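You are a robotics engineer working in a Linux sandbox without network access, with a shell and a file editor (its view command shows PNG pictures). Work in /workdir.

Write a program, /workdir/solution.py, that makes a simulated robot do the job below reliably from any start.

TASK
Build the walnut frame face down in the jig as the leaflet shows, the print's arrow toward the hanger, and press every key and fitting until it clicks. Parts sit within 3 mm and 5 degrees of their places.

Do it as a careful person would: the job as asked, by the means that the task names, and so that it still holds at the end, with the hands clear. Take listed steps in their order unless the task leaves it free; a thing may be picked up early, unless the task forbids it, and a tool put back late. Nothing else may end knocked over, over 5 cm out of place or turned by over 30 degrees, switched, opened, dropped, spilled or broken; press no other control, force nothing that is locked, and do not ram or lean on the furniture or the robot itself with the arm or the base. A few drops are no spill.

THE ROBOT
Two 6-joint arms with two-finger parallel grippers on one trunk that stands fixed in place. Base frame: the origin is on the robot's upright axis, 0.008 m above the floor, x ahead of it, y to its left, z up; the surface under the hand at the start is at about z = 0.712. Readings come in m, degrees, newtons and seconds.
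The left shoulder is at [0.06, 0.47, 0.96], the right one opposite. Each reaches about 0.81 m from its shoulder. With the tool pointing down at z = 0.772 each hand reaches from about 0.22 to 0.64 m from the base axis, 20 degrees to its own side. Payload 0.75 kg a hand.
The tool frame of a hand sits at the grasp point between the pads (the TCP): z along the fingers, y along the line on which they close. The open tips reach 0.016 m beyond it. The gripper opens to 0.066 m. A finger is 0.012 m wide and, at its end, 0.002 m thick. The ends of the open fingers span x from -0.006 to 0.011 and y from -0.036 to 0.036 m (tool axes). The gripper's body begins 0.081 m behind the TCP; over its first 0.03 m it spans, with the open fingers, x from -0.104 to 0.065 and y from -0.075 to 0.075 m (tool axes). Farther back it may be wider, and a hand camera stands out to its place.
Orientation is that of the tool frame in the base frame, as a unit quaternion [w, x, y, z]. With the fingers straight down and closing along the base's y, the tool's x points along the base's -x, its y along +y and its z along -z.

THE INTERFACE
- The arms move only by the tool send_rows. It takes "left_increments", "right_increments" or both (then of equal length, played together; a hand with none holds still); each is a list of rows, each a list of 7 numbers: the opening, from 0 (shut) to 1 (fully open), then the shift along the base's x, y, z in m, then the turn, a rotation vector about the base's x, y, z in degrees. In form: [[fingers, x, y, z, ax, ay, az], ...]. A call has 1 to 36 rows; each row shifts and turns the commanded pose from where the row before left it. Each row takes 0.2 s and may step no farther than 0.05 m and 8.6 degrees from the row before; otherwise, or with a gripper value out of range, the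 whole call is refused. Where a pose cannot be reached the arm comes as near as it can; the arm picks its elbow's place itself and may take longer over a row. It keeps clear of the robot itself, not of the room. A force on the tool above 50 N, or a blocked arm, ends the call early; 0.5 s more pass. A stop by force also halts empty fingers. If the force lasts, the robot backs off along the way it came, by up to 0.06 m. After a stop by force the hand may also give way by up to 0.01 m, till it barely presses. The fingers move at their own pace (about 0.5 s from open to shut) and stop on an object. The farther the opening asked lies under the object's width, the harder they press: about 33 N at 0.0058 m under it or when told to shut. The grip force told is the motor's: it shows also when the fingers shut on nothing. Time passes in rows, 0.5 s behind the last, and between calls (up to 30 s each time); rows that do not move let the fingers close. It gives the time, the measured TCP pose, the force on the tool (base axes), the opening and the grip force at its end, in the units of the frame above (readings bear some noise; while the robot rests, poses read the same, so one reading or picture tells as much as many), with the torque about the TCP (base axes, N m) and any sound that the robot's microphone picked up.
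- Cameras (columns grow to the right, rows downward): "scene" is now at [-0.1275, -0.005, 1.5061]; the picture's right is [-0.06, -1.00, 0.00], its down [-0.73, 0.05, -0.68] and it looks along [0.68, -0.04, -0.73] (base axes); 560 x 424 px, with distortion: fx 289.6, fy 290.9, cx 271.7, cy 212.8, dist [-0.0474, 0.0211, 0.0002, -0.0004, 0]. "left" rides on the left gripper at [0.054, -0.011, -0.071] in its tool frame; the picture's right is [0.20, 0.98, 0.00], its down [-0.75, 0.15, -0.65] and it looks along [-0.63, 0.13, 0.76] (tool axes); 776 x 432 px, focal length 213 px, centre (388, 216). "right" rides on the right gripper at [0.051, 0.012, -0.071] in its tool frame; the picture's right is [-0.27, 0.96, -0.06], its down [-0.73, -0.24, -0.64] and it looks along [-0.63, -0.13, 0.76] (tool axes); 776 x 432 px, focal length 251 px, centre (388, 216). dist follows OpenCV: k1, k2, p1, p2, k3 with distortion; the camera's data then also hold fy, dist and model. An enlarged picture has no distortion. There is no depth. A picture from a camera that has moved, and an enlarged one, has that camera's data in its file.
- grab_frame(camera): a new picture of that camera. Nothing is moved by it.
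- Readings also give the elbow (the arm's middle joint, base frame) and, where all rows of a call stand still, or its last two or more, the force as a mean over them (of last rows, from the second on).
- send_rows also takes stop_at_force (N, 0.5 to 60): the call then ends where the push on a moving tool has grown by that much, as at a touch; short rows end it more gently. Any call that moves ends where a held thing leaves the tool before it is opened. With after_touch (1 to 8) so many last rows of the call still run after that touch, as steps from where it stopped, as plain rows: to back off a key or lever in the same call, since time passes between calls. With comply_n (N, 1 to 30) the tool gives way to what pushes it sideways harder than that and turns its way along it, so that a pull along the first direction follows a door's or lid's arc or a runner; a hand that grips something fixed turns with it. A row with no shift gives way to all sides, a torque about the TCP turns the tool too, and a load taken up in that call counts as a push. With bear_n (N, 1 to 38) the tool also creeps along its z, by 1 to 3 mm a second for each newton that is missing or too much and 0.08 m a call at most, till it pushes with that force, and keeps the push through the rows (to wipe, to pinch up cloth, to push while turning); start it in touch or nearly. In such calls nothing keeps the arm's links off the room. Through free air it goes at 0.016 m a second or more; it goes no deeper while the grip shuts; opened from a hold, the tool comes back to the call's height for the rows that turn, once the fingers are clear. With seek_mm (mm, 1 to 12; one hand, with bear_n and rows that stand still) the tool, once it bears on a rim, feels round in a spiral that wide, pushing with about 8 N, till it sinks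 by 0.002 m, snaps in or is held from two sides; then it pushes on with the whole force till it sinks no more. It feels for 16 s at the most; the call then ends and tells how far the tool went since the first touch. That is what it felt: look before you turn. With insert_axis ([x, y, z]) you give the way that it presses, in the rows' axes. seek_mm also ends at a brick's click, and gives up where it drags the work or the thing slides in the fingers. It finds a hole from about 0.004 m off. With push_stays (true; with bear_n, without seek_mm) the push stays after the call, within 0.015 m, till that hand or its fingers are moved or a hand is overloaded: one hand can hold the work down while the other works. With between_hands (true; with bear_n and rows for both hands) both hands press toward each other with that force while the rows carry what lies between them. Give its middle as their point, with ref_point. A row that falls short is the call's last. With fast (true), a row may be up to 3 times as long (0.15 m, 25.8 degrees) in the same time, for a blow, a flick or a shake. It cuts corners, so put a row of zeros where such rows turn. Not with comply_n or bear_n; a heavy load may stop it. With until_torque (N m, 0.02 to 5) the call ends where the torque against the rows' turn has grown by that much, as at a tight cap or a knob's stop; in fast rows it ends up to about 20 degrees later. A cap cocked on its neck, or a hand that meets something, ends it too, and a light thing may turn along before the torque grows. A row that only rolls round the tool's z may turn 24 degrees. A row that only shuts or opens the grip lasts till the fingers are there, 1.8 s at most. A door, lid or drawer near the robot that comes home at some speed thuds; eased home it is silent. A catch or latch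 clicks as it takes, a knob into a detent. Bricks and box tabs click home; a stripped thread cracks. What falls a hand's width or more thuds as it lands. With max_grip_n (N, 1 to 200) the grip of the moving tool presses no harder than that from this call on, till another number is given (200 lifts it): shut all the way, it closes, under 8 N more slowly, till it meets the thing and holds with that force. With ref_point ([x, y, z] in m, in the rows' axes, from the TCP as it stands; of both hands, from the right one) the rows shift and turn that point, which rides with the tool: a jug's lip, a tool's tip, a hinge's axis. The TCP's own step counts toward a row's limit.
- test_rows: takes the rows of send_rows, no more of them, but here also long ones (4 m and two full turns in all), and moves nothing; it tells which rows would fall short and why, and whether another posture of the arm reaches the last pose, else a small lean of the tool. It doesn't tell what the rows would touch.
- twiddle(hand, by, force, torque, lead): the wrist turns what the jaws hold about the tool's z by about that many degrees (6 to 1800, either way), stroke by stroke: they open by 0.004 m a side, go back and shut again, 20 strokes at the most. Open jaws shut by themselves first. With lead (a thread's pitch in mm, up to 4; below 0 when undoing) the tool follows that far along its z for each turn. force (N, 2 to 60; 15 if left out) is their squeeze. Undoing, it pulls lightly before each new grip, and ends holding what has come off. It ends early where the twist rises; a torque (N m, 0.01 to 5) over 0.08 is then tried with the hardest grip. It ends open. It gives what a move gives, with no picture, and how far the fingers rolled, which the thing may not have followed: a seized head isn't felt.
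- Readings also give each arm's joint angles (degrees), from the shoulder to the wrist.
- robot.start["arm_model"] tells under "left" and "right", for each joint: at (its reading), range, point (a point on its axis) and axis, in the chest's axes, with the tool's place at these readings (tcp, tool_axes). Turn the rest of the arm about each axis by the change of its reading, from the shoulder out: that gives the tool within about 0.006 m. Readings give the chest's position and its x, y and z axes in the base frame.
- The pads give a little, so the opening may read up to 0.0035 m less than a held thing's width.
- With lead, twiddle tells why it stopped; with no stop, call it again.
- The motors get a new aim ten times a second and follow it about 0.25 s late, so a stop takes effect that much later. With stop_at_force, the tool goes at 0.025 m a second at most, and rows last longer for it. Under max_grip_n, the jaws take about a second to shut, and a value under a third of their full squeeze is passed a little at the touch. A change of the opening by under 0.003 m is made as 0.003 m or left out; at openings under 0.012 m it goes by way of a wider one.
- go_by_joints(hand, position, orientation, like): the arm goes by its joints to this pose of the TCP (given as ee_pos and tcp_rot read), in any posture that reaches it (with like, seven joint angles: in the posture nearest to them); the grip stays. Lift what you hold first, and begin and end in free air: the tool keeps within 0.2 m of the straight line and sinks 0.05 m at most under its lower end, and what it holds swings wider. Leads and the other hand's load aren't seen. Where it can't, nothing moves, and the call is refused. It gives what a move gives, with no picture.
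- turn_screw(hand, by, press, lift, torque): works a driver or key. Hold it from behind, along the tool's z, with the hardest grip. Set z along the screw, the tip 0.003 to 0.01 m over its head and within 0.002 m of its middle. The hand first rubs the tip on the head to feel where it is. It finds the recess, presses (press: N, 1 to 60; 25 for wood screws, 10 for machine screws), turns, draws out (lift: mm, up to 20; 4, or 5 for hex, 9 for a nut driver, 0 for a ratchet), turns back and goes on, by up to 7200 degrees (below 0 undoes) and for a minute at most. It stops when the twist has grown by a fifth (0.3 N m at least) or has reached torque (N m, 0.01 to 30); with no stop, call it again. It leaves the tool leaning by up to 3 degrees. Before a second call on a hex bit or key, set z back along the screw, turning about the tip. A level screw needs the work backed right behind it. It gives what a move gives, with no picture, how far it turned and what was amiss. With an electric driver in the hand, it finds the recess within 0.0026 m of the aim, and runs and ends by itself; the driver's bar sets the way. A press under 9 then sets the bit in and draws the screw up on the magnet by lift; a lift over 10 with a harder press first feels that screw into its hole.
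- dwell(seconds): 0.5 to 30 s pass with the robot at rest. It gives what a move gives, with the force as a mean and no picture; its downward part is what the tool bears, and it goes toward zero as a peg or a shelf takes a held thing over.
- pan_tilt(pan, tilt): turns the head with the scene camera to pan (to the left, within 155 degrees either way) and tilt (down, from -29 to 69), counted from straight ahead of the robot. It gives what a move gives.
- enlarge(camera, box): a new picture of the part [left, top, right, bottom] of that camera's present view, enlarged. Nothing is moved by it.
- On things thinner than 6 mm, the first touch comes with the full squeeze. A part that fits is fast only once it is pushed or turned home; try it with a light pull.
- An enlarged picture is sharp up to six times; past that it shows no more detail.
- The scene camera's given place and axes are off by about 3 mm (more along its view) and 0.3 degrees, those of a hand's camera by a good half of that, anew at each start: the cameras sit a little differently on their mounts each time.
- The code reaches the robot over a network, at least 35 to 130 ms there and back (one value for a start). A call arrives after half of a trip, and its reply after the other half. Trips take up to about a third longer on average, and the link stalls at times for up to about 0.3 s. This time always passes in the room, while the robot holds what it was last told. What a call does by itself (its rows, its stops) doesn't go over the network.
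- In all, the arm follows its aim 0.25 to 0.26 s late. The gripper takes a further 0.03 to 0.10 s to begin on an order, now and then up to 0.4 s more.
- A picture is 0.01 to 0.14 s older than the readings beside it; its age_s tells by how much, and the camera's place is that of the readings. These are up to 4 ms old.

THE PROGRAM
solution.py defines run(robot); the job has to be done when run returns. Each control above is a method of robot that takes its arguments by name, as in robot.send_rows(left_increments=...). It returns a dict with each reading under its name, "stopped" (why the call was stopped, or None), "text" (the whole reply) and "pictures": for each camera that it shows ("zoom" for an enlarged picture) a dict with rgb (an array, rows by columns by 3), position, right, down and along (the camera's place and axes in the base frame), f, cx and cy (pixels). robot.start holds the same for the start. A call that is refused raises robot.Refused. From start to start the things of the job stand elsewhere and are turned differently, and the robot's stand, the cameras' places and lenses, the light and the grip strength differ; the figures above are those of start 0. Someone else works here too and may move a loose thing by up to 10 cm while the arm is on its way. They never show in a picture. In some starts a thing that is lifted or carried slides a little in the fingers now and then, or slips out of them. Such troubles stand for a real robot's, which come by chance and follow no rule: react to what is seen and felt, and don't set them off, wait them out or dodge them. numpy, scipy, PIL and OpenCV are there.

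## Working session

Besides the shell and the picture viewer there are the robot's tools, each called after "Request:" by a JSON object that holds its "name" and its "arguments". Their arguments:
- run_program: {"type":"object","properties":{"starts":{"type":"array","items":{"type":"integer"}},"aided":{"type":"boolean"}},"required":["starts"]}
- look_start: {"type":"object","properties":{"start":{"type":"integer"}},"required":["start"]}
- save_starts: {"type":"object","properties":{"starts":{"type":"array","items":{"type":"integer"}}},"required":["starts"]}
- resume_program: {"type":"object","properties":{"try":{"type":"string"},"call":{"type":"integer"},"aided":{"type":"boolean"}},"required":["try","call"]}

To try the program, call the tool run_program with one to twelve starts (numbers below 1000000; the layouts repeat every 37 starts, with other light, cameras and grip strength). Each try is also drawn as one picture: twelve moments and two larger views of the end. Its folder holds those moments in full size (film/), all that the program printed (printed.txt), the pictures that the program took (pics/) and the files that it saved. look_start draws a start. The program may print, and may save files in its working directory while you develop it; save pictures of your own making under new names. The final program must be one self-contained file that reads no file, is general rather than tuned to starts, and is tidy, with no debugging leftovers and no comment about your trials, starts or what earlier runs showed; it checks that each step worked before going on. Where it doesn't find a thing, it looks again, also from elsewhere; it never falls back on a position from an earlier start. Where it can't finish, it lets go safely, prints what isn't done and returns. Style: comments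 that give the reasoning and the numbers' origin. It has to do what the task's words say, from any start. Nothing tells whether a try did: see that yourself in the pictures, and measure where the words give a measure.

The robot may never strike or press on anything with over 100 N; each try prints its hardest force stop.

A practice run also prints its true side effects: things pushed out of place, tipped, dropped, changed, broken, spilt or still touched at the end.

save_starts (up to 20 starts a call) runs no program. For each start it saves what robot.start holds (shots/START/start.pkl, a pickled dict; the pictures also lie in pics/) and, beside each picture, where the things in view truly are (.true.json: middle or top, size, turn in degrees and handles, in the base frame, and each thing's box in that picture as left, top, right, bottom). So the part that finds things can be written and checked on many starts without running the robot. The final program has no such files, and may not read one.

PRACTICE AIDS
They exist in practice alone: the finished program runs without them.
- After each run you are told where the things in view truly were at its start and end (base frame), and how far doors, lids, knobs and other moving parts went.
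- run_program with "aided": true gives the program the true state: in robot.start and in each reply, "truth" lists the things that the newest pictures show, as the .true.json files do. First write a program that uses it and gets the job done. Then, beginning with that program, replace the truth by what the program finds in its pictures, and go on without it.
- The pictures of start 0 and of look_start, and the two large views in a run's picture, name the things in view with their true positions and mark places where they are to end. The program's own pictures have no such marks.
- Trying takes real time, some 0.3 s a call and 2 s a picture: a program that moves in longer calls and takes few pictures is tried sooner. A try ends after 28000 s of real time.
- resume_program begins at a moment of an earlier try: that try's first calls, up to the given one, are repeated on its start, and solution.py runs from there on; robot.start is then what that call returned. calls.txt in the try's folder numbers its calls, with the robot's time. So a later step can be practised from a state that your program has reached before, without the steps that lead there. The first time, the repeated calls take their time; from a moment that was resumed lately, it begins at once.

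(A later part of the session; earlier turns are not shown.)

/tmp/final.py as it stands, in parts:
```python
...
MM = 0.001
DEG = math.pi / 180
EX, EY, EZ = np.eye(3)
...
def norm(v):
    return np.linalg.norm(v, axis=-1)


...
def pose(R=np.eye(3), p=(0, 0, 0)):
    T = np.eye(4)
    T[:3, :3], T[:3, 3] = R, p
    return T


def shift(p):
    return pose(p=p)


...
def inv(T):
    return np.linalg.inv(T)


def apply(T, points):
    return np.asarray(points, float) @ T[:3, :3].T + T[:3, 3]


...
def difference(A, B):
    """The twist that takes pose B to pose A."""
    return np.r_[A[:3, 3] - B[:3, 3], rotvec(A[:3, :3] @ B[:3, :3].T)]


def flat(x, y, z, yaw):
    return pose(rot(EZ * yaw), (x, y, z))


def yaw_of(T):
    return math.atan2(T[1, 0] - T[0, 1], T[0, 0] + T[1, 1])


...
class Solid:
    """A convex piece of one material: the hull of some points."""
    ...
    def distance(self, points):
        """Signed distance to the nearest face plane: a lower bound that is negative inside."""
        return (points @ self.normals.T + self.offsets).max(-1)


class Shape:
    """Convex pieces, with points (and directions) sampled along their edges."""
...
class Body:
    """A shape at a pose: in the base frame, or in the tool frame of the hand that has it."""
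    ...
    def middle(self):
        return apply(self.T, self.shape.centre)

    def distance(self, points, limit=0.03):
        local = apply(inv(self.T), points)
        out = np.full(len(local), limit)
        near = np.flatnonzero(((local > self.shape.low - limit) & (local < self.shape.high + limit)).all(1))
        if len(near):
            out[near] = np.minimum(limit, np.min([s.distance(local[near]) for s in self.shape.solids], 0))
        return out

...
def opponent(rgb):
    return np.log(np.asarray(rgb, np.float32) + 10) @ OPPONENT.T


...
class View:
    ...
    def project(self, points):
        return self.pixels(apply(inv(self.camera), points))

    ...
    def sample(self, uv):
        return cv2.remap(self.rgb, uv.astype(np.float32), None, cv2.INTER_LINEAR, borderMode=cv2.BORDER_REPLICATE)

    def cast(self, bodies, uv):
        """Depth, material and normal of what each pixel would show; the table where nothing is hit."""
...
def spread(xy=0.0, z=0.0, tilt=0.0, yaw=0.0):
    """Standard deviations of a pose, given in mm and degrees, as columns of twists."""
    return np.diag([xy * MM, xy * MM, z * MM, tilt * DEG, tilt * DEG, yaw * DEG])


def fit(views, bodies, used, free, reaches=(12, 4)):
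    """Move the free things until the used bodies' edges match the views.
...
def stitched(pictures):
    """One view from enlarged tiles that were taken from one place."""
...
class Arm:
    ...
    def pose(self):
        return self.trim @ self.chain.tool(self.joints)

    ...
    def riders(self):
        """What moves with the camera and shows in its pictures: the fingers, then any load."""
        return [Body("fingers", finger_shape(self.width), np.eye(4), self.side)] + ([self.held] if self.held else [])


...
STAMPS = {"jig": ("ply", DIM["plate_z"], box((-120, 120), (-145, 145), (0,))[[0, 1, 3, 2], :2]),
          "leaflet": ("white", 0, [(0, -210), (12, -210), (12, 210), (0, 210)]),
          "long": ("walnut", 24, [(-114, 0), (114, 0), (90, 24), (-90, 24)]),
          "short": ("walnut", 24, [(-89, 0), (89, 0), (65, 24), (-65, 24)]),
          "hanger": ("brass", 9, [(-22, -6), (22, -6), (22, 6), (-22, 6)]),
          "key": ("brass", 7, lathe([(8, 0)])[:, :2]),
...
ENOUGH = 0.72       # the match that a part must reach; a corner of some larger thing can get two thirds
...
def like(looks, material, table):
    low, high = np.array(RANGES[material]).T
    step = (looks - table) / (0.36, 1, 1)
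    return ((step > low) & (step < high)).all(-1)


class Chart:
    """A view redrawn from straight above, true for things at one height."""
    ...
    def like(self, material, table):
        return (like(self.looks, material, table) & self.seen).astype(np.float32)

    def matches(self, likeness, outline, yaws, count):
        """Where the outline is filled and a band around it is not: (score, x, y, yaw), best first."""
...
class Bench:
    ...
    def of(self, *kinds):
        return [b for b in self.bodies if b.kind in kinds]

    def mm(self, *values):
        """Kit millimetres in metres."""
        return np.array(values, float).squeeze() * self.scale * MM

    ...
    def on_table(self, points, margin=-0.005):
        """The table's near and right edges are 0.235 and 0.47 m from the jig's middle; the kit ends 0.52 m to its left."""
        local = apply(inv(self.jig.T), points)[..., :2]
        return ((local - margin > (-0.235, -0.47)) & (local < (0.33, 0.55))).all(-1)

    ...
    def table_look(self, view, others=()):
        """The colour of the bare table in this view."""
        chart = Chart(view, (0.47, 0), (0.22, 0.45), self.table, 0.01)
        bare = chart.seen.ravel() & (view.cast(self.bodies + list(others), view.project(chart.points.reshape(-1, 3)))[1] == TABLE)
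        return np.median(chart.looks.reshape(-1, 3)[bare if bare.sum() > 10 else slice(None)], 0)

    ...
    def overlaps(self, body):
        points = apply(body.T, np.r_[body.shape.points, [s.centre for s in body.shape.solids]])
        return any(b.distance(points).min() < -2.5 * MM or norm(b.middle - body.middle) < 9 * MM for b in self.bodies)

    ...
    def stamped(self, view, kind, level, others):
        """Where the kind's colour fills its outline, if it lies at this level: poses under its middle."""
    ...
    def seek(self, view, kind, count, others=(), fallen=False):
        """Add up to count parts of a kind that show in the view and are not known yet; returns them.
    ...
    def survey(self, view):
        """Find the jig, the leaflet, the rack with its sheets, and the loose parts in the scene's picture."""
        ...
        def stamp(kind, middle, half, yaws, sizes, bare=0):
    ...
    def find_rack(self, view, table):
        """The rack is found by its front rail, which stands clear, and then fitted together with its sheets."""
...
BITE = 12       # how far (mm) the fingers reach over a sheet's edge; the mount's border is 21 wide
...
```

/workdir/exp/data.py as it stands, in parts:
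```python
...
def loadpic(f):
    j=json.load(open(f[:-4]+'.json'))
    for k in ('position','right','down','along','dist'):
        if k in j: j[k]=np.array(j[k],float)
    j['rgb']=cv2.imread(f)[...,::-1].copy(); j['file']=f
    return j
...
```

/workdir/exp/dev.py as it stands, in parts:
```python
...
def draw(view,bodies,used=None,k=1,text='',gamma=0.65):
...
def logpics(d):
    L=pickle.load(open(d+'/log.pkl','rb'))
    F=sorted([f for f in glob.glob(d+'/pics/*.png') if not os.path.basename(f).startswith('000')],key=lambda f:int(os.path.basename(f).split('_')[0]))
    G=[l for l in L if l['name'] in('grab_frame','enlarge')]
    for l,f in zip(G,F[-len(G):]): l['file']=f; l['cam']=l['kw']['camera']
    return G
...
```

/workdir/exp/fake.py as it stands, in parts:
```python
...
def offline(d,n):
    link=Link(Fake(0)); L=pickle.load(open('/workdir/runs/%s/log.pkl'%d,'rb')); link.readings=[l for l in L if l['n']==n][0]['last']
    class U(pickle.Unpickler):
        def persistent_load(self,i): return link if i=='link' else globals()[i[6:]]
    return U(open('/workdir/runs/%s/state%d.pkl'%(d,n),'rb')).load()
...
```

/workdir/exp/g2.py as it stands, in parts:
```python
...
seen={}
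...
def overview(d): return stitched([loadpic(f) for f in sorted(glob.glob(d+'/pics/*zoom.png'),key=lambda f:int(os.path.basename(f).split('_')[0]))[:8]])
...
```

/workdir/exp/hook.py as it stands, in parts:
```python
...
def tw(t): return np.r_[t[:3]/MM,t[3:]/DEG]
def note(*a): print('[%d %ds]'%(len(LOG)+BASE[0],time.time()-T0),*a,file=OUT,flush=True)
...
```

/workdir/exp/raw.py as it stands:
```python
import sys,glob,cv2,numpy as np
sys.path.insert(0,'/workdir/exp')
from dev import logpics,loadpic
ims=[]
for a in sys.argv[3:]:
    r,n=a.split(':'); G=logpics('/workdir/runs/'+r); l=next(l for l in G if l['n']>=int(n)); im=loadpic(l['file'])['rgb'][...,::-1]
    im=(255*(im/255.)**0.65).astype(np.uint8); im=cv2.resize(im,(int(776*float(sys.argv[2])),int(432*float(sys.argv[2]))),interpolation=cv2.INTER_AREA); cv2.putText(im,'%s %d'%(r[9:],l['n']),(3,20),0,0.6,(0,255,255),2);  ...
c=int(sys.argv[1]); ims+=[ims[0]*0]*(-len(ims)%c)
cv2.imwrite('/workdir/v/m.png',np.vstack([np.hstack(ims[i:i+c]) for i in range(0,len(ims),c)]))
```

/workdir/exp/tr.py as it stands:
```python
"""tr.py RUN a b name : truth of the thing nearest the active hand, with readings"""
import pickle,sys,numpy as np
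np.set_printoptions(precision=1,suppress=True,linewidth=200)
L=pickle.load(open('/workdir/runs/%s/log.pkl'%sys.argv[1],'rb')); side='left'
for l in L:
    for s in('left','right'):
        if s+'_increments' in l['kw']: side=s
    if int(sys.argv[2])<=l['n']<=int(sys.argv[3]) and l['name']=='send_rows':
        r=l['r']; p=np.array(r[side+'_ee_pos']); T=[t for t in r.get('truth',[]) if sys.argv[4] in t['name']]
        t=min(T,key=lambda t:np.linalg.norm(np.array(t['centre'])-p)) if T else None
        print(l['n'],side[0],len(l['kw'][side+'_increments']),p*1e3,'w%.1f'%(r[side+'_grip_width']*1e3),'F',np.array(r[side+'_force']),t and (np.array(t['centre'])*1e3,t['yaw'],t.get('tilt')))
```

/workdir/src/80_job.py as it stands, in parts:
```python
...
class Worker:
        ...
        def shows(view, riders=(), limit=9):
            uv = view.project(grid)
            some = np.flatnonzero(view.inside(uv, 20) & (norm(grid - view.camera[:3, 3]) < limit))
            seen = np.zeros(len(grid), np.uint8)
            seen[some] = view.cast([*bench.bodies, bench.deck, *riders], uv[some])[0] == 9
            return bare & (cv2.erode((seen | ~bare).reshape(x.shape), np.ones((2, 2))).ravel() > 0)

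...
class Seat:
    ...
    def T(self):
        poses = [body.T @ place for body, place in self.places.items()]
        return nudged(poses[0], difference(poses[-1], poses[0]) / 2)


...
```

View /workdir/v/m.png

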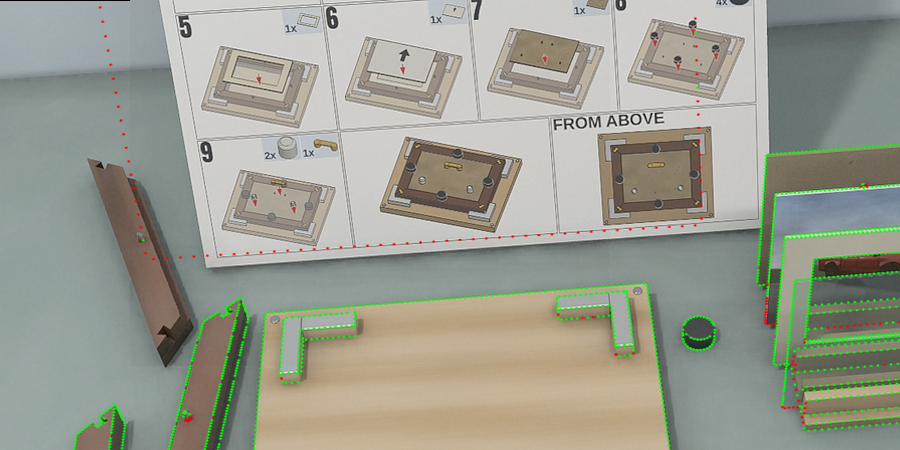

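```bash
cd /workdir && ./rep <<'EOF'
@@@ 60
        leaflet = stamp("leaflet", apply(self.jig.T, 0.2 * EX), (0.12, 0.35), range(-21, 22), (1,), 2)[0]
        self.bodies = [self.jig, Body("leaflet", Shape([Solid(wedge, "white")], 0.01), leaflet)]
        self.find_rack(view, table)
===
        foot = stamp("leaflet", apply(self.jig.T, 0.2 * EX), (0.12, 0.35), range(-21, 22), (1,), 2)[0]
        leaflet, tries = Body("leaflet", Shape([Solid(wedge, "white")], 5 * MM), foot), []
        self.bodies = [self.jig, leaflet]
        self.find_rack(view, table)
        for aside in np.linspace(-0.1, 0.1, 11):        # the foot leaves open where along it the board stands
            leaflet.T = foot @ shift(aside * EY)
            tries.append((fit([view], self.bodies, [leaflet], [([leaflet], spread(15, 0, 0, 2))], (24, 10, 4))[leaflet][0], leaflet.T))
        leaflet.T = max(tries, key=lambda t: t[0])[1]
        note("leaflet", np.round([t[0] for t in tries], 2), (inv(foot) @ leaflet.T)[:2, 3] / MM)
EOF
cat > exp/g7.py <<'EOF'
from g2 import *
def one(k):
    v=overview(seen[k]); out=[]
    G=Bench.find_rack.__globals__; G['LOOSE']={}; G['note']=lambda *a:out.extend(a[1:])
    B=Bench(); B.survey(v); l=B.of('leaflet')[0]
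    im=draw(v,B.bodies,[l]); c=int(v.project(l.T[:3,3])[0]); 
    return k,out,cv2.resize(im[:400,max(0,c-400):max(0,c-400)+800],(320,160),interpolation=cv2.INTER_AREA),tw(difference(inv(B.jig.T)@l.T,np.eye(4)))
if __name__=='__main__':
    R=Pool(2).map(one,sorted(seen))
    print(' '.join('%d:%.2f(%d,%d)'%(k,o[0].max(),*o[1]) for k,o,_,_ in R))
    print(np.quantile([d for *_,d in R],[0,.5,1],axis=0))
EOF
cd exp && time OMP_NUM_THREADS=1 OPENBLAS_NUM_THREADS=1 timeout 560 python3 g7.py; sed -n 1,60p ../runs/039_start172/out.txt | cut -c1-210
```

```text
0:0.87(-3,0) 1:0.81(-1,0) 2:0.79(-5,-1) 3:1.00(-3,-6) 4:0.83(-1,2) 5:0.83(-2,-4) 7:1.00(-1,0) 8:0.95(-2,-19) 12:0.80(-1,-5) 13:0.78(-3,1) 14:0.83(-2,-6) 15:0.80(-4,1) 16:0.81(0,0) 17:0.77(-7,-6) 18:1.00(-6,-4) 19:0.99(-1,-1) 20:1.00(-7,-3) 21:0.77(-7,-5) 22:0.84(-6,-20) 23:0.78(-5,-4) 24:1.00(-2,0) 25:0.77(-5,-1) 26:1.00(-9,-3) 37:1.00(-2,-1) 38:0.82(-3,3) 39:0.79(-5,0) 40:1.00(-1,1) 43:0.87(-2,8) 44:0.87(-4,0) 45:0.96(-3,1) 46:0.99(0,-3) 47:0.80(-1,2) 48:0.82(-2,0) 49:0.79(0,-2) 51:0.80(-3,-6) 52:1.00(-5,-1) 53:0.82(0,-3) 54:0.79(-4,-8) 55:0.79(-6,-3) 56:0.96(-3,1) 57:0.98(-6,0) 58:0.76(-9,-4) 59:0.78(-6,-17) 60:0.79(-7,-8) 61:0.90(-3,-13) 62:0.77(-6,-2) 63:0.92(-12,-4) 74:1.00(-4,0) 75:0.80(-3,0) 76:0.79(-6,1) 80:0.85(-4,2) 82:1.00(-3,2) 83:0.82(-2,0) 87:0.79(-6,-1) 89:0.80(-7,0) 93:0.99(-2,0) 94:0.76(-6,-1) 95:0.77(-7,-5) 96:0.80(-6,-14) 97:0.79(-6,-6) 98:0.91(-1,0) 99:0.84(-7,-3) 111:1.00(-3,-15) 117:0.85(-3,3) 120:0.85(-2,1) 129:0.99(-8,-6) 130:0.94(-3,0) 131:0.77(-6,0) 132:0.77(-5,-4) 133:0.82(-12,-18) 135:0.93(-2,-1) 149:0.82(-3,6) 154:0.87(-3,7) 156:1.00(-2,2) 157:0.87(0,-3) 161:0.78(-4,0) 163:0.80(-5,3) 166:1.00(-7,-1) 167:0.93(-1,-9) 168:0.77(-7,-3) 169:1.00(-7,-2) 170:0.81(-9,-45) 172:0.91(-2,-19)
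[[139.6  -85.63 -19.     0.     0.    -4.52]
 [169.67   6.7  -17.36   0.     0.    -0.34]
 [202.46 129.57 -16.28   0.     0.     7.86]]
[59 194s] state saved 59
[59 194s] parts ['long', 'long', 'short', 'short', 'hanger', 'key', 'key', 'key', 'key', 'button', 'button', 'button', 'button', 'buffer', 'buffer'] 1.01245131033338
[59 194s] STEP 0 laying the far moulding
[59 207s] take long left (180, -27, -45, 6.5) [554. 279. 736.]
[61 219s]  look l [ 0.4 -0.  -0.  -0.  -0.1  0. ] jig 0.96/174 | long 0.97/174 [ 0.4 -0.   0. ]
[63 220s]  lower 1 [ 0.3 -0.1  0.3 -0.1  0.  -0. ] [-2.6  1.6  3.1]
[64 222s]  width 29.9 of 30.4 33.4
[66 228s]   hold 0.91 0 [ 0.97  0.05  0.27 -0.14  0.21 -0.12]
[68 239s] take long right (180, -27, -25, 6.5) [521. -85. 754.]
[72 251s] TROUBLE a long is no longer where it was
[77 256s]  look r [-0.4 -0.   0.4 -0.1 -0.   0. ] jig 0.92/376
[119 470s] found long []
[119 470s] AGAIN []
[119 470s] TROUBLE a long is no longer where it was
[128 501s] take long left (180, -40, -25, 17) [513. 115. 736.]
[130 513s]  look l [ 0.2  0.1  0.2 -0.1 -0.1 -0. ] jig 0.90/478 | long 0.99/227 [ 0.4 -0.  -0.1]
[132 515s]  lower 1 [ 0.3  0.3  0.6 -0.   0.2 -0. ] [-3.   2.4  1.5]
[133 516s]  width 23.8 of 24.3 33.1
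[135 520s]   hold 0.81 0 [ 0.42  0.   -0.2   0.1  -0.64 -0.26]
[136 522s] TROUBLE something lies where the long was to be set down
[140 533s]   hold 0.92 0 [-0.05 -0.04 -0.17  0.37 -1.84 -0.07]
[153 565s] take long left (180, -34, -25, 6.5) [486. 153. 736.]
[155 576s]  look l [-0.   0.1 -0.1  0.1 -0.   0.1] jig 0.90/292 | long 0.99/220 [0.  0.2 0.1]
[157 578s]  lower 1 [-0.4  0.3  0.6  0.2  0.4 -0. ] [-2.1  1.2  3.4]
[158 579s]  width 29.9 of 30.4 32.7
[160 588s]   hold 0.61 280 [ 0.28  0.03 -0.3   0.27 -0.75 -0.04]
[161 592s] TROUBLE something lies where the long was to be set down
[165 602s]   hold 0.93 0 [ 0.11 -0.04 -0.31  0.54 -1.69  0.05]
[178 633s] take long left (180, -27, -60, 6.5) [485. 154. 736.]
[180 645s]  look l [ 0.2  0.  -0.3  0.   0.1  0. ] jig 0.91/250 | long 0.97/161 [0.1 0.1 0. ]
[182 647s]  lower 1 [-0.   0.5  0.6 -0.  -0.  -0. ] [-1.8  2.8  2.6]
[183 648s]  width 29.9 of 30.4 33.1
[185 656s]   hold 0.71 280 [-0.08  0.1   0.31  0.05 -0.23 -0.35]
[186 663s] TROUBLE something lies where the long was to be set down
[190 674s]   hold 0.91 0 [ 0.01 -0.02 -0.4   0.97 -1.21  0.14]
[203 717s] take long left (0, 34, -25, 6.5) [486. 152. 736.]
[205 729s]  look l [ 0.1  0.5 -0.2 -0.1 -0.1 -0. ] jig 0.73/241 | long 0.99/128 [ 0.1  0.4 -0. ]
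[208 731s]  lower 2 [-0.   0.4 -0.5  0.3 -0.1  0.1] [ 0.7 -0.9  2. ]
[209 733s]  width 29.9 of 30.4 33.0
[211 743s]   hold 0.62 280 [-0.12  0.   -0.74 -0.02  1.66  0.08]
[212 748s] TROUBLE something lies where the long was to be set down
[216 758s]   hold 0.91 0 [ 0.61 -0.04  0.03 -0.51  1.91 -0.05]
[229 786s] take long left (0, 34, -45, 6.5) [486. 153. 736.]
[231 798s]  look l [ 0.4  0.4  0.1 -0.1 -0.1 -0.1] jig 0.80/264 | long 0.96/161 [ 0.5  0.3 -0. ]
[233 799s]  lower 1 [-0.9  1.   0.5 -0.   0.3  0. ] [-2.3  2.3  2.5]
[234 801s]  width 29.9 of 30.4 33.4
[236 809s]   hold 0.73 280 [-0.75 -0.04  0.2   0.13  0.85 -0.46]
[237 815s] TROUBLE something lies where the long was to be set down
[241 825s]   hold 0.9 0 [ 0.    0.06 -0.16 -0.57  1.61  0.26]
[254 852s] take long left (180, -34, -60, 6.5) [486. 153. 736.]
[256 864s]  look l [ 0.3 -0.1  0.1  0.1  0.3 -0. ] jig 0.88/269 | long 0.98/169 [ 0.  -0.1 -0. ]
[258 865s]  lower 1 [-0.9  0.3 -0.5  0.3  0.4 -0.1] [-2.7  2.3  3.5]
[259 866s]  width 29.9 of 30.4 33.1
[261 874s]   hold 0.6 280 [ 0.33  0.08 -0.01  0.32 -0.63 -0.08]
[262 879s] TROUBLE something lies where the long was to be set down
[267 901s]   hold 0.74 280 [ 1.24 -0.11 -0.79 -0.52 14.94 -0.08]
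[283 928s] File "solution.py", line 2284, in attempt File "solution.py", line 1828, in lay_moulding File "solution.py", line 1816, in fetch File "solution.py", line 1784, in set_down <run_path>.Trouble: somethi
real	1m23.371s
user	2m32.283s
sys	0m2.347s
```

View /workdir/runs/039_start172/film.png

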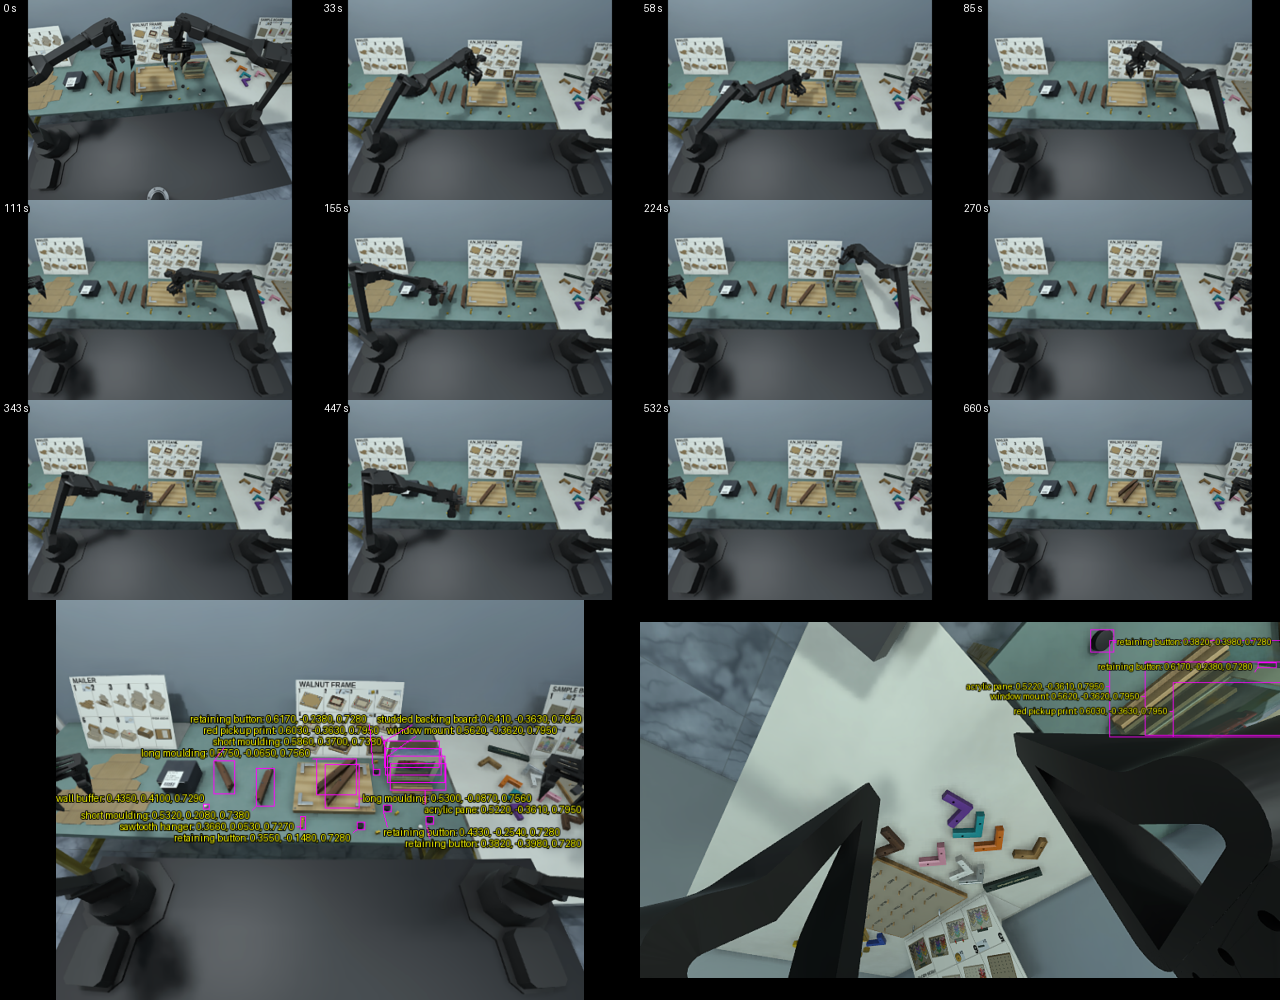

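```bash
cd /workdir; python3 exp/tr.py 039_start172 64 78 "long m" | cut -c1-200 | tail -8; python3 exp/raw.py 2 0.8 039_start172:66 039_start172:72
```

```text
65 l 19 [459.  -56.1 764.2] w29.9 F [-3.3  5.3  1.5] (array([509., -81., 759.]), -31.0, 1)
67 l 2 [460.5 -60.4 760. ] w29.9 F [-5.3  8.4  3.4] (array([510., -86., 756.]), -31.0, 0)
68 l 3 [460.2 -62.3 758.4] w41.0 F [-2.6  5.2  1.6] (array([510., -86., 756.]), -31.0, 0)
69 l 4 [458.7 -61.5 778. ] w41.0 F [-0.5 -0.4 -1.9] (array([510., -86., 756.]), -31.0, 0)
70 l 36 [ 234.5  577.1 1030.1] w65.9 F [1.1 0.2 2. ] (array([501., 114., 738.]), 0.0, 0)
71 r 31 [482.1 -70.9 804.3] w60.1 F [-3.6 -3.3  2. ] (array([512., -56., 756.]), -31.0, 0)
73 r 5 [481.4 -72.4 830.6] w60.1 F [-0.7 -2.2 -3.9] (array([512., -56., 756.]), -31.0, 0)
78 r 29 [ 242.6 -581.2 1022.1] w65.9 F [ 0.3 -0.4  3.4] (array([512., -56., 756.]), -31.0, 0)
```

View /workdir/v/m.png

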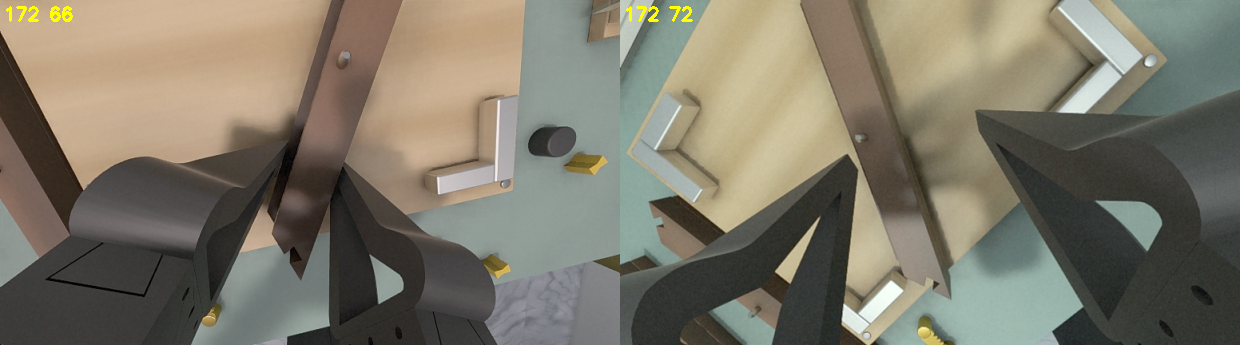

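```bash
cd /workdir && sed -n 74,90p runs/039_start172/calls.txt | cut -c1-70; cat > exp/g8.py <<'EOF'
from fake import *
run='039_start172'; w=offline(run,59); B=w.bench
G={l['n']:l for l in logpics('/workdir/runs/'+run)}
part=max(B.of('long'),key=lambda b:b.middle[1]); B.bodies.remove(part)
ns=[n for n in G if n>78 and G[n]['cam']=='scene'][:8]
v=stitched([loadpic(G[n]['file']) for n in ns]); v.T=w.eye
w.link.readings=G[74]['last']; a=w.right
h=stitched([loadpic(G[n]['file']) for n in range(74,78)]); h.T,h.mount,h.hand=a.pose,a.mount,a.side
_s=Bench.settle
def s(self,view,body,reach,others,*a,**k):
    m0=body.middle; m=_s(self,view,body,reach,others,*a,**k)
    if norm(body.middle[:2]-(.523,-.055))<0.06: print('  ',(m0/MM).round(),round(m,2),(body.middle/MM).round(),round(yaw_of(body.T)/DEG),self.overlaps(body),self.shows(view,body,others))
    return m
Bench.settle=s
for view,oth in ((v,()),(h,a.riders())):
    table=B.table_look(view,oth)
    for p in ((.523,-.055,.766),(.56,-.08,.766),(.50,-.14,.74),(.58,-.0,.74)):
        print(((opponent(view.sample(view.project([p])[None]))[0]-table)/(0.36,1,1)))
    f=B.seek(view,'long',1,oth,True); print('found',[b.middle for b in f]); [B.bodies.remove(b) for b in f]
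EOF
cd exp && python3 g8.py | head -60
```

```text
74 185.9 s enlarge
75 186.0 s enlarge
76 186.1 s enlarge
77 186.1 s enlarge
78 202.5 s send_rows
79 202.5 s enlarge
80 202.6 s enlarge
81 202.7 s enlarge
82 202.7 s enlarge
83 202.9 s enlarge
84 203.0 s enlarge
85 203.0 s enlarge
86 203.1 s enlarge
87 223.6 s send_rows
88 223.7 s enlarge
89 223.8 s enlarge
90 223.8 s enlarge
[[-0.5   0.31  0.31]]
[[-0.39  0.43  0.44]]
[[0.25 0.29 0.38]]
[[0.26 0.29 0.39]]
found []
[[-0.74  0.31  0.35]]
[[-0.26  0.4   0.39]]
[[-0.04  0.28  0.36]]
[[0.32 0.28 0.38]]
   [518. -50. 754.] 0.83 [522. -54. 754.] -32 False True
   [513. -53. 754.] 0.84 [522. -54. 754.] -32 False True
   [523. -59. 754.] 0.84 [522. -54. 754.] -32 False True
   [529. -57. 754.] 0.84 [522. -54. 754.] -32 False True
   [508. -44. 754.] 0.64 [505. -44. 754.] -32 False True
   [502. -47. 754.] 0.59 [501. -41. 754.] -32 False True
   [534. -66. 754.] 0.73 [531. -60. 754.] -32 False True
   [492. -39. 754.] 0.61 [502. -42. 754.] -32 False True
   [504. -86. 754.] 0.28 [508. -88. 753.] -4 False True
   [539. -63. 754.] 0.73 [531. -60. 754.] -32 False True
   [523. -88. 754.] 0.19 [528. -86. 754.] -4 True True
   [497. -36. 754.] 0.59 [498. -48. 762.] 148 False True
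   [505. -93. 754.] 0.29 [507. -89. 752.] -3 True True
   [512. -65. 754.] 0.51 [512. -54. 755.] -29 False True
   [502. -59. 754.] 0.55 [504. -49. 756.] 150 True True
   [505. -56. 754.] 0.67 [509. -46. 754.] -32 False True
   [544. -72. 754.] 0.72 [541. -66. 754.] -32 False True
   [488. -69. 754.] 0.08 [487. -75. 752.] 112 True True
   [523. -71. 754.] 0.67 [526. -63. 757.] 150 True True
   [516. -97. 754.] 0.26 [522. -94. 753.] -7 True True
   [492. -83. 754.] 0.25 [493. -82. 755.] -3 False True
   [493. -81. 754.] 0.1 [493. -90. 753.] -67 True True
   [535. -86. 754.] 0.13 [540. -82. 754.] -4 True True
   [481. -33. 754.] 0.58 [490. -34. 754.] -32 False True
   [494. -50. 754.] 0.6 [498. -48. 762.] 148 False True
   [ 511. -106.  754.] 0.13 [ 506. -102.  753.] 7 True True
   [550. -69. 754.] 0.7 [547. -79. 763.] 149 False True
   [ 501. -100.  754.] 0.11 [ 494. -102.  754.] 10 True True
   [492. -52. 754.] 0.37 [499. -51. 753.] 155 True True
   [555. -80. 754.] 0.74 [550. -81. 763.] 149 False True
   [487. -30. 754.] 0.58 [492. -36. 754.] -32 False True
   [492. -96. 754.] 0.14 [ 490. -105.  754.] 173 False True
   [513. -99. 754.] 0.17 [ 511. -107.  754.] 9 False True
   [485. -57. 754.] 0.1 [488. -51. 756.] -67 False True
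   [482. -46. 754.] 0.33 [486. -47. 753.] 154 False True
   [ 486. -101.  754.] 0.15 [493. -99. 754.] 87 True True
   [482. -91. 754.] 0.22 [484. -89. 754.] 81 False True
   [471. -76. 754.] 0.21 [470. -72. 753.] 100 True True
   [474. -60. 754.] 0.15 [473. -57. 752.] -75 True True
   [480. -49. 754.] 0.13 [486. -52. 755.] -81 True True
   [565. -86. 754.] 0.72 [562. -88. 762.] 149 True True
   [561. -77. 754.] 0.64 [560. -81. 758.] -35 True True
   [536. -75. 754.] 0.73 [536. -64. 754.] -34 True True
   [547. -89. 754.] 0.21 [544. -96. 754.] -4 False True
   [471. -39. 754.] 0.37 [475. -38. 754.] 155 False True
   [476. -24. 754.] 0.5 [478. -27. 754.] -32 False True
   [527. -98. 754.] 0.19 [526. -94. 754.] 4 False True
   [533. -79. 754.] 0.56 [534. -72. 760.] 151 False True
   [512. -40. 754.] 0.42 [511. -48. 755.] -38 False True
   [471. -91. 754.] 0.2 [470. -81. 754.] 99 False True
found []
```

```bash
cd /workdir && python3 - <<'EOF'
import re
s=open('exp/g8.py').read().split('for view,oth')[0]
open('exp/g9.py','w').write(s+'''
chart=Chart(v,apply(B.jig.T,(0.05,0.04,0))[:2],(0.36,0.56),B.table+0.02+B.mm(24)); L=chart.like('walnut',B.table_look(v))*B.on_table(chart.points)
cv2.imwrite('/workdir/v/m.png',np.hstack([cv2.cvtColor((L*255).astype(np.uint8),cv2.COLOR_GRAY2BGR),v.sample(np.clip(v.project(chart.points),-1,9999))[...,::-1].astype(np.uint8)]))
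M=chart.matches(L,B.mm(*STAMPS['long'][2]),np.radians(range(0,360,4)),60); print(np.array(M)[[0,1,2,3,10,30,-1]])
''')
EOF
cd exp && python3 g9.py
```

```text
[[0.94 0.49 0.1  0.  ]
 [0.85 0.48 0.1  0.  ]
 [0.85 0.49 0.12 3.14]
 [0.84 0.5  0.12 3.14]
 [0.75 0.58 0.35 0.56]
 [0.69 0.44 0.12 3.14]
 [0.63 0.43 0.12 3.14]]
```

View /workdir/v/m.png

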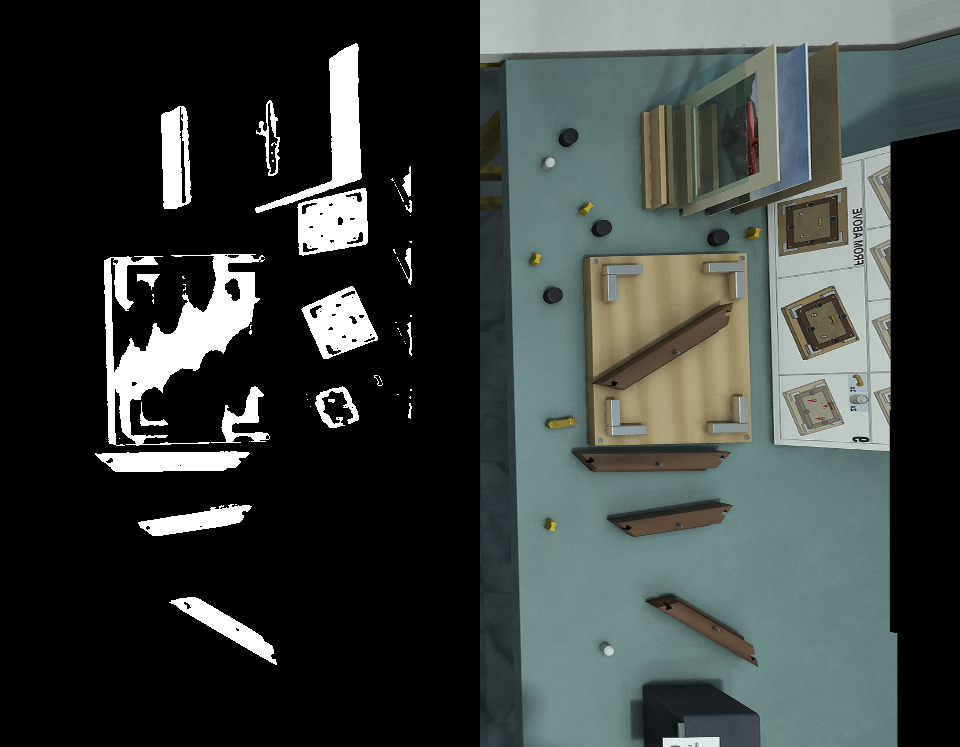

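```bash
cd /workdir && ./rep <<'EOF'
@@@ 60
    def matches(self, likeness, outline, yaws, count):
===
    def matches(self, likeness, outline, yaws, count, wanted=lambda x, y, yaw: True):
@@@ 60
            out.append((best[at], *self.points[at][:2], turned[at]))
===
            if wanted(*self.points[at][:2], turned[at]):
                out.append((best[at], *self.points[at][:2], turned[at]))
@@@ 60
        likeness = chart.like(material, self.table_look(view, others)) * self.on_table(chart.points)
...
                yield flat(*point[:2], level, yaw)
===
        table = self.table_look(view, others)
        # A colour that might also be the jig's, in shade, counts half.
        likeness = chart.like(material, table) * (1 - 0.5 * chart.like("ply", table)) * self.on_table(chart.points)
        yaws = {"long": range(0, 360, 4), "short": range(0, 360, 4), "hanger": range(0, 180, 10)}.get(kind, (0,))

        def unknown(x, y, yaw):
            point = apply(flat(x, y, level, yaw), centre)
            known = view.cast([b for b in self.bodies if b.kind != "pane"] + list(others), view.project([point]))[0][0]
            return known > apply(inv(view.camera), point)[2]

        found = chart.matches(likeness, self.mm(*outline), np.radians(yaws), 50, unknown)
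        return [flat(*apply(flat(x, y, level, yaw), centre)[:2], level, yaw) for _, x, y, yaw in found]
@@@ 60
            if not any(score > 0.9 and b.distance([T[:3, 3]])[0] < 3 * MM for score, b in scored):
===
            if not any(score > 0.9 and b.distance([T[:3, 3]])[0] < 3 * MM for score, _, b in scored):
@@@ 60
                scored.append((match - 0.05 * (T[2, 3] > self.table + 3 * MM), body))
        found = []
        for score, body in sorted(scored, key=lambda s: -s[0]):
            # A short moulding fills 78 % of a long one's outline.
            if score > (0.8 if kind == "long" else ENOUGH) and len(found) < count and not self.overlaps(body) and self.shows(view, body, others):
===
                scored.append((match - 0.05 * (T[2, 3] > self.table + 3 * MM), match, body))
        found = []
        for score, match, body in sorted(scored, key=lambda s: -s[0]):
            sure = score > ENOUGH and (kind != "long" or match > 0.79)      # a short moulding fills 78 % of a long one's outline
            if sure and len(found) < count and not self.overlaps(body) and self.shows(view, body, others):
EOF
cd exp && sed -i 's/<0.06: print/<0.06 and m>0.75: print/' g8.py && time python3 g8.py | head -40; sed -n '/STEP 18/,/STEP 19/p' ../runs/039_start154/out.txt | cut -c1-190 | head -60
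```

```text
[[-0.5   0.31  0.31]]
[[-0.39  0.43  0.44]]
[[0.25 0.29 0.38]]
[[0.26 0.29 0.39]]
   [510. -54. 754.] 0.92 [522. -55. 755.] -32 False True
   [519. -53. 754.] 0.93 [524. -55. 754.] -32 False True
   [522. -62. 754.] 0.93 [523. -55. 754.] -32 False True
   [500. -47. 754.] 0.81 [513. -51. 758.] -33 False True
found [array([ 0.52, -0.06,  0.75])]
[[-0.74  0.31  0.35]]
[[-0.26  0.4   0.39]]
[[-0.04  0.28  0.36]]
[[0.32 0.28 0.38]]
found []
[440 1039s] STEP 18 laying the backing
[440 1039s] plan ((-1, 0, -25), 11.3, 159) ((-1, 0, -25), 0.0, 90) ((1, 0, 25), 0.0, 90) ((1, 0, 25), 0.0, 120)
[444 1052s]  look r [ 0.1 -0.3  0.2  0.  -0.2  0. ] jig 0.00/0 | rack 0.98/338 [-0.2  0.9 -0.1]
[446 1054s]  lower 2 [ 0.5 -0.3 -0.8 -0.3  0.3  0. ] [-10.7  -3.2  -0.6]
[447 1055s]   pinch 6.1000000000000005 23.9
[448 1057s] TROUBLE the fingers closed to 6.1 mm on the backing
[459 1071s] plan ((1, -15, -25), 11.0, 157) ((1, -15, -25), 0.4, 90) ((1, 0, 25), 0.0, 90) ((1, 0, 25), 0.0, 120)
[461 1078s]  look r [ 0.3 -0.2 -0.3  0.   0.2  0. ] jig 1.00/48 | rack 0.99/240 [-0.4 -0.7  0.1]
[462 1081s]  lower 1 [-0.6 -0.2  9.3  0.1 -0.8 -0.2] [0.7 1.  1.8]
[463 1083s]   pinch 7.199999999999999 24.1
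[464 1085s] TROUBLE the fingers closed to 7.2 mm on the backing
[475 1100s] plan ((-1, -15, 25), 11.7, 154) ((-1, -15, 25), 0.4, 90) ((1, 0, 25), 0.0, 90) ((1, 0, 25), 0.0, 120)
[477 1107s]  look r [ 0.2  0.2  0.4 -0.1  0.2  0.2] jig 1.00/67 | rack 0.98/229 [-0.7  0.6 -0. ]
[478 1108s]  lower 1 [-0.7  0.3  0.5 -0.2 -0.   0.1] [2.4 0.1 1.8]
[479 1110s]   pinch 6.8 23.9
[480 1111s] TROUBLE the fingers closed to 6.8 mm on the backing
[491 1128s] plan ((1, -15, 25), 11.8, 154) ((1, -15, 25), 0.4, 90) ((1, 0, 25), 0.0, 90) ((1, 0, 25), 0.0, 120)
[493 1134s]  look r [ 2.2 -0.3  0.5 -0.   0.8  0.6] jig 0.80/152 | rack 0.94/134 [ 0.2 -0.7  0.4]
[494 1135s]  lower 1 [-0.4 -0.5  0.4  0.2 -0.2 -0.2] [2.  0.3 2.9]
[495 1137s]   pinch 6.8 23.7
[496 1139s] TROUBLE the fingers closed to 6.8 mm on the backing
[507 1153s] plan ((1, 15, -25), 16.2, 152) ((1, 15, -25), 0.4, 90) ((1, 0, 25), 0.0, 90) ((1, 0, 25), 0.0, 120)
[509 1159s]  look r [ 0.2 -0.3 -0.4  0.1  0.4  0.1] jig 0.00/0 | rack 0.98/197 [-0.7  0.7 -0.2]
[512 1161s]  lower 3 [ 1.  -0.9  1.8  0.3 -0.5 -0. ] [-11.2  -3.9  -1. ]
[513 1162s]   pinch 6.8 24.4
[514 1164s] TROUBLE the fingers closed to 6.8 mm on the backing
[525 1179s] plan ((-1, -30, -25), 15.2, 145) ((-1, -30, -25), 1.4, 69) ((1, 0, 25), 0.0, 90) ((1, 0, 25), 0.0, 120)
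[527 1187s]  look r [ 0.8  0.4  0.8 -0.1 -0.   0. ] jig 0.99/115 | rack 0.98/267 [ 1.1 -0.  -0.2]
[528 1189s]  lower 1 [ 0.9 -0.5  1.4 -0.  -0.  -0.2] [ 3.7 -0.2  1.8]
[529 1190s]   pinch 6.1000000000000005 24.0
[530 1193s]   lifted [-17.3  -1.6  -2.2]
[533 1211s]   watch (np.float64(0.8801652892561983), 242) [-0.23  1.1  -2.79 -0.81  0.02 -0.44]
[535 1214s]  lower 1 [ 1.4  0.4 -0.2  0.   0.   0.3] [-3.3  1.6  3.2]
[536 1215s]   pinch 2.3 23.8
[543 1240s]  look l [ 0.  -0.2  0.3  0.   0.1 -0.1] jig 1.00/42 | long 0.25/4 [0.8 0.1 0.1]
[544 1241s]   watch (np.float64(0.9166666666666666), 120) [ 2.15 -0.57 -1.99  0.09  0.02  0.01]
[545 1243s]  lower 1 [ 0.5 -0.7  2.6 -0.2 -0.1 -0. ] [-3.3  6.3  0.7]
[546 1248s]   edge [-1.41  1.58 -0.58  0.11  0.19  0.31] [ 2.4 -4.  -2.9]
[548 1260s]   down [ 0.18 -0.49 -2.04 -0.1  -0.14  0.1 ] [-5.5  7.7  1.5] 149.8647724759501
[554 1278s]   pushed [ 1.07  0.57 -0.96 -0.06 -0.3   0.07] [-5.1  7.9  3.5]
[556 1282s] state saved 556
[556 1282s] STEP 19 bedding the backing
real	0m25.112s
user	0m24.958s
sys	0m0.659s
```

```bash
cd /workdir && ./rep <<'EOF'
@@@ 80
        if not 0.4 * MM < width < 6 * MM + BITE * MM * abs(arm.pose[:3, 2] @ place[:3, 2]):       # a leaning pinch stays wider
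===
        if not 0.4 * MM < width < 9 * MM:       # a sheet is 3 mm thick, but a leaning pinch stays wider while the slot holds it
EOF
python3 - <<'EOF'
s=open('exp/g8.py').read().split('for view,oth')[0]
open('exp/g9.py','w').write(s+'''
v=h; t=B.table_look(v,a.riders())
chart=Chart(v,v.T[:2,3],(0.2,0.25),B.table+0.02+B.mm(24),1*MM); L=chart.like('walnut',t)*(1-.5*chart.like('ply',t))*B.on_table(chart.points)
cv2.imwrite('/workdir/v/m.png',np.hstack([cv2.cvtColor((L*255).astype(np.uint8),cv2.COLOR_GRAY2BGR),v.sample(np.clip(v.project(chart.points),-1,9999))[...,::-1].astype(np.uint8)]))
M=chart.matches(L,B.mm(*STAMPS['long'][2]),np.radians(range(0,360,4)),60); print(np.array(M)[[0,1,2,3,10,30,-1]])
print([(T[:3,3]*1e3).round().tolist()+[round(yaw_of(T)/DEG)] for T in B.stamped(v,'long',B.table+.02,a.riders())][:12])
''')
EOF
cd exp && python3 g9.py
```

```text
[[ 0.6   0.52 -0.05  2.65]
 [ 0.59  0.51 -0.07  5.79]
 [ 0.58  0.52 -0.07  5.72]
 [ 0.56  0.53 -0.05  2.65]
 [ 0.51  0.5  -0.03  2.65]
 [ 0.44  0.54 -0.07  2.58]
 [ 0.36  0.44 -0.1   3.84]]
[[517.0, -55.0, 740.0, -28], [512.0, -59.0, 740.0, 152], [507.0, -49.0, 740.0, -28], [523.0, -65.0, 740.0, 152], [502.0, -53.0, 740.0, 152], [528.0, -61.0, 740.0, -28], [534.0, -68.0, 740.0, 148], [538.0, -67.0, 740.0, -28], [496.0, -43.0, 740.0, -28], [491.0, -47.0, 740.0, 152], [502.0, -86.0, 740.0, -4], [522.0, -88.0, 740.0, -4]]
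```

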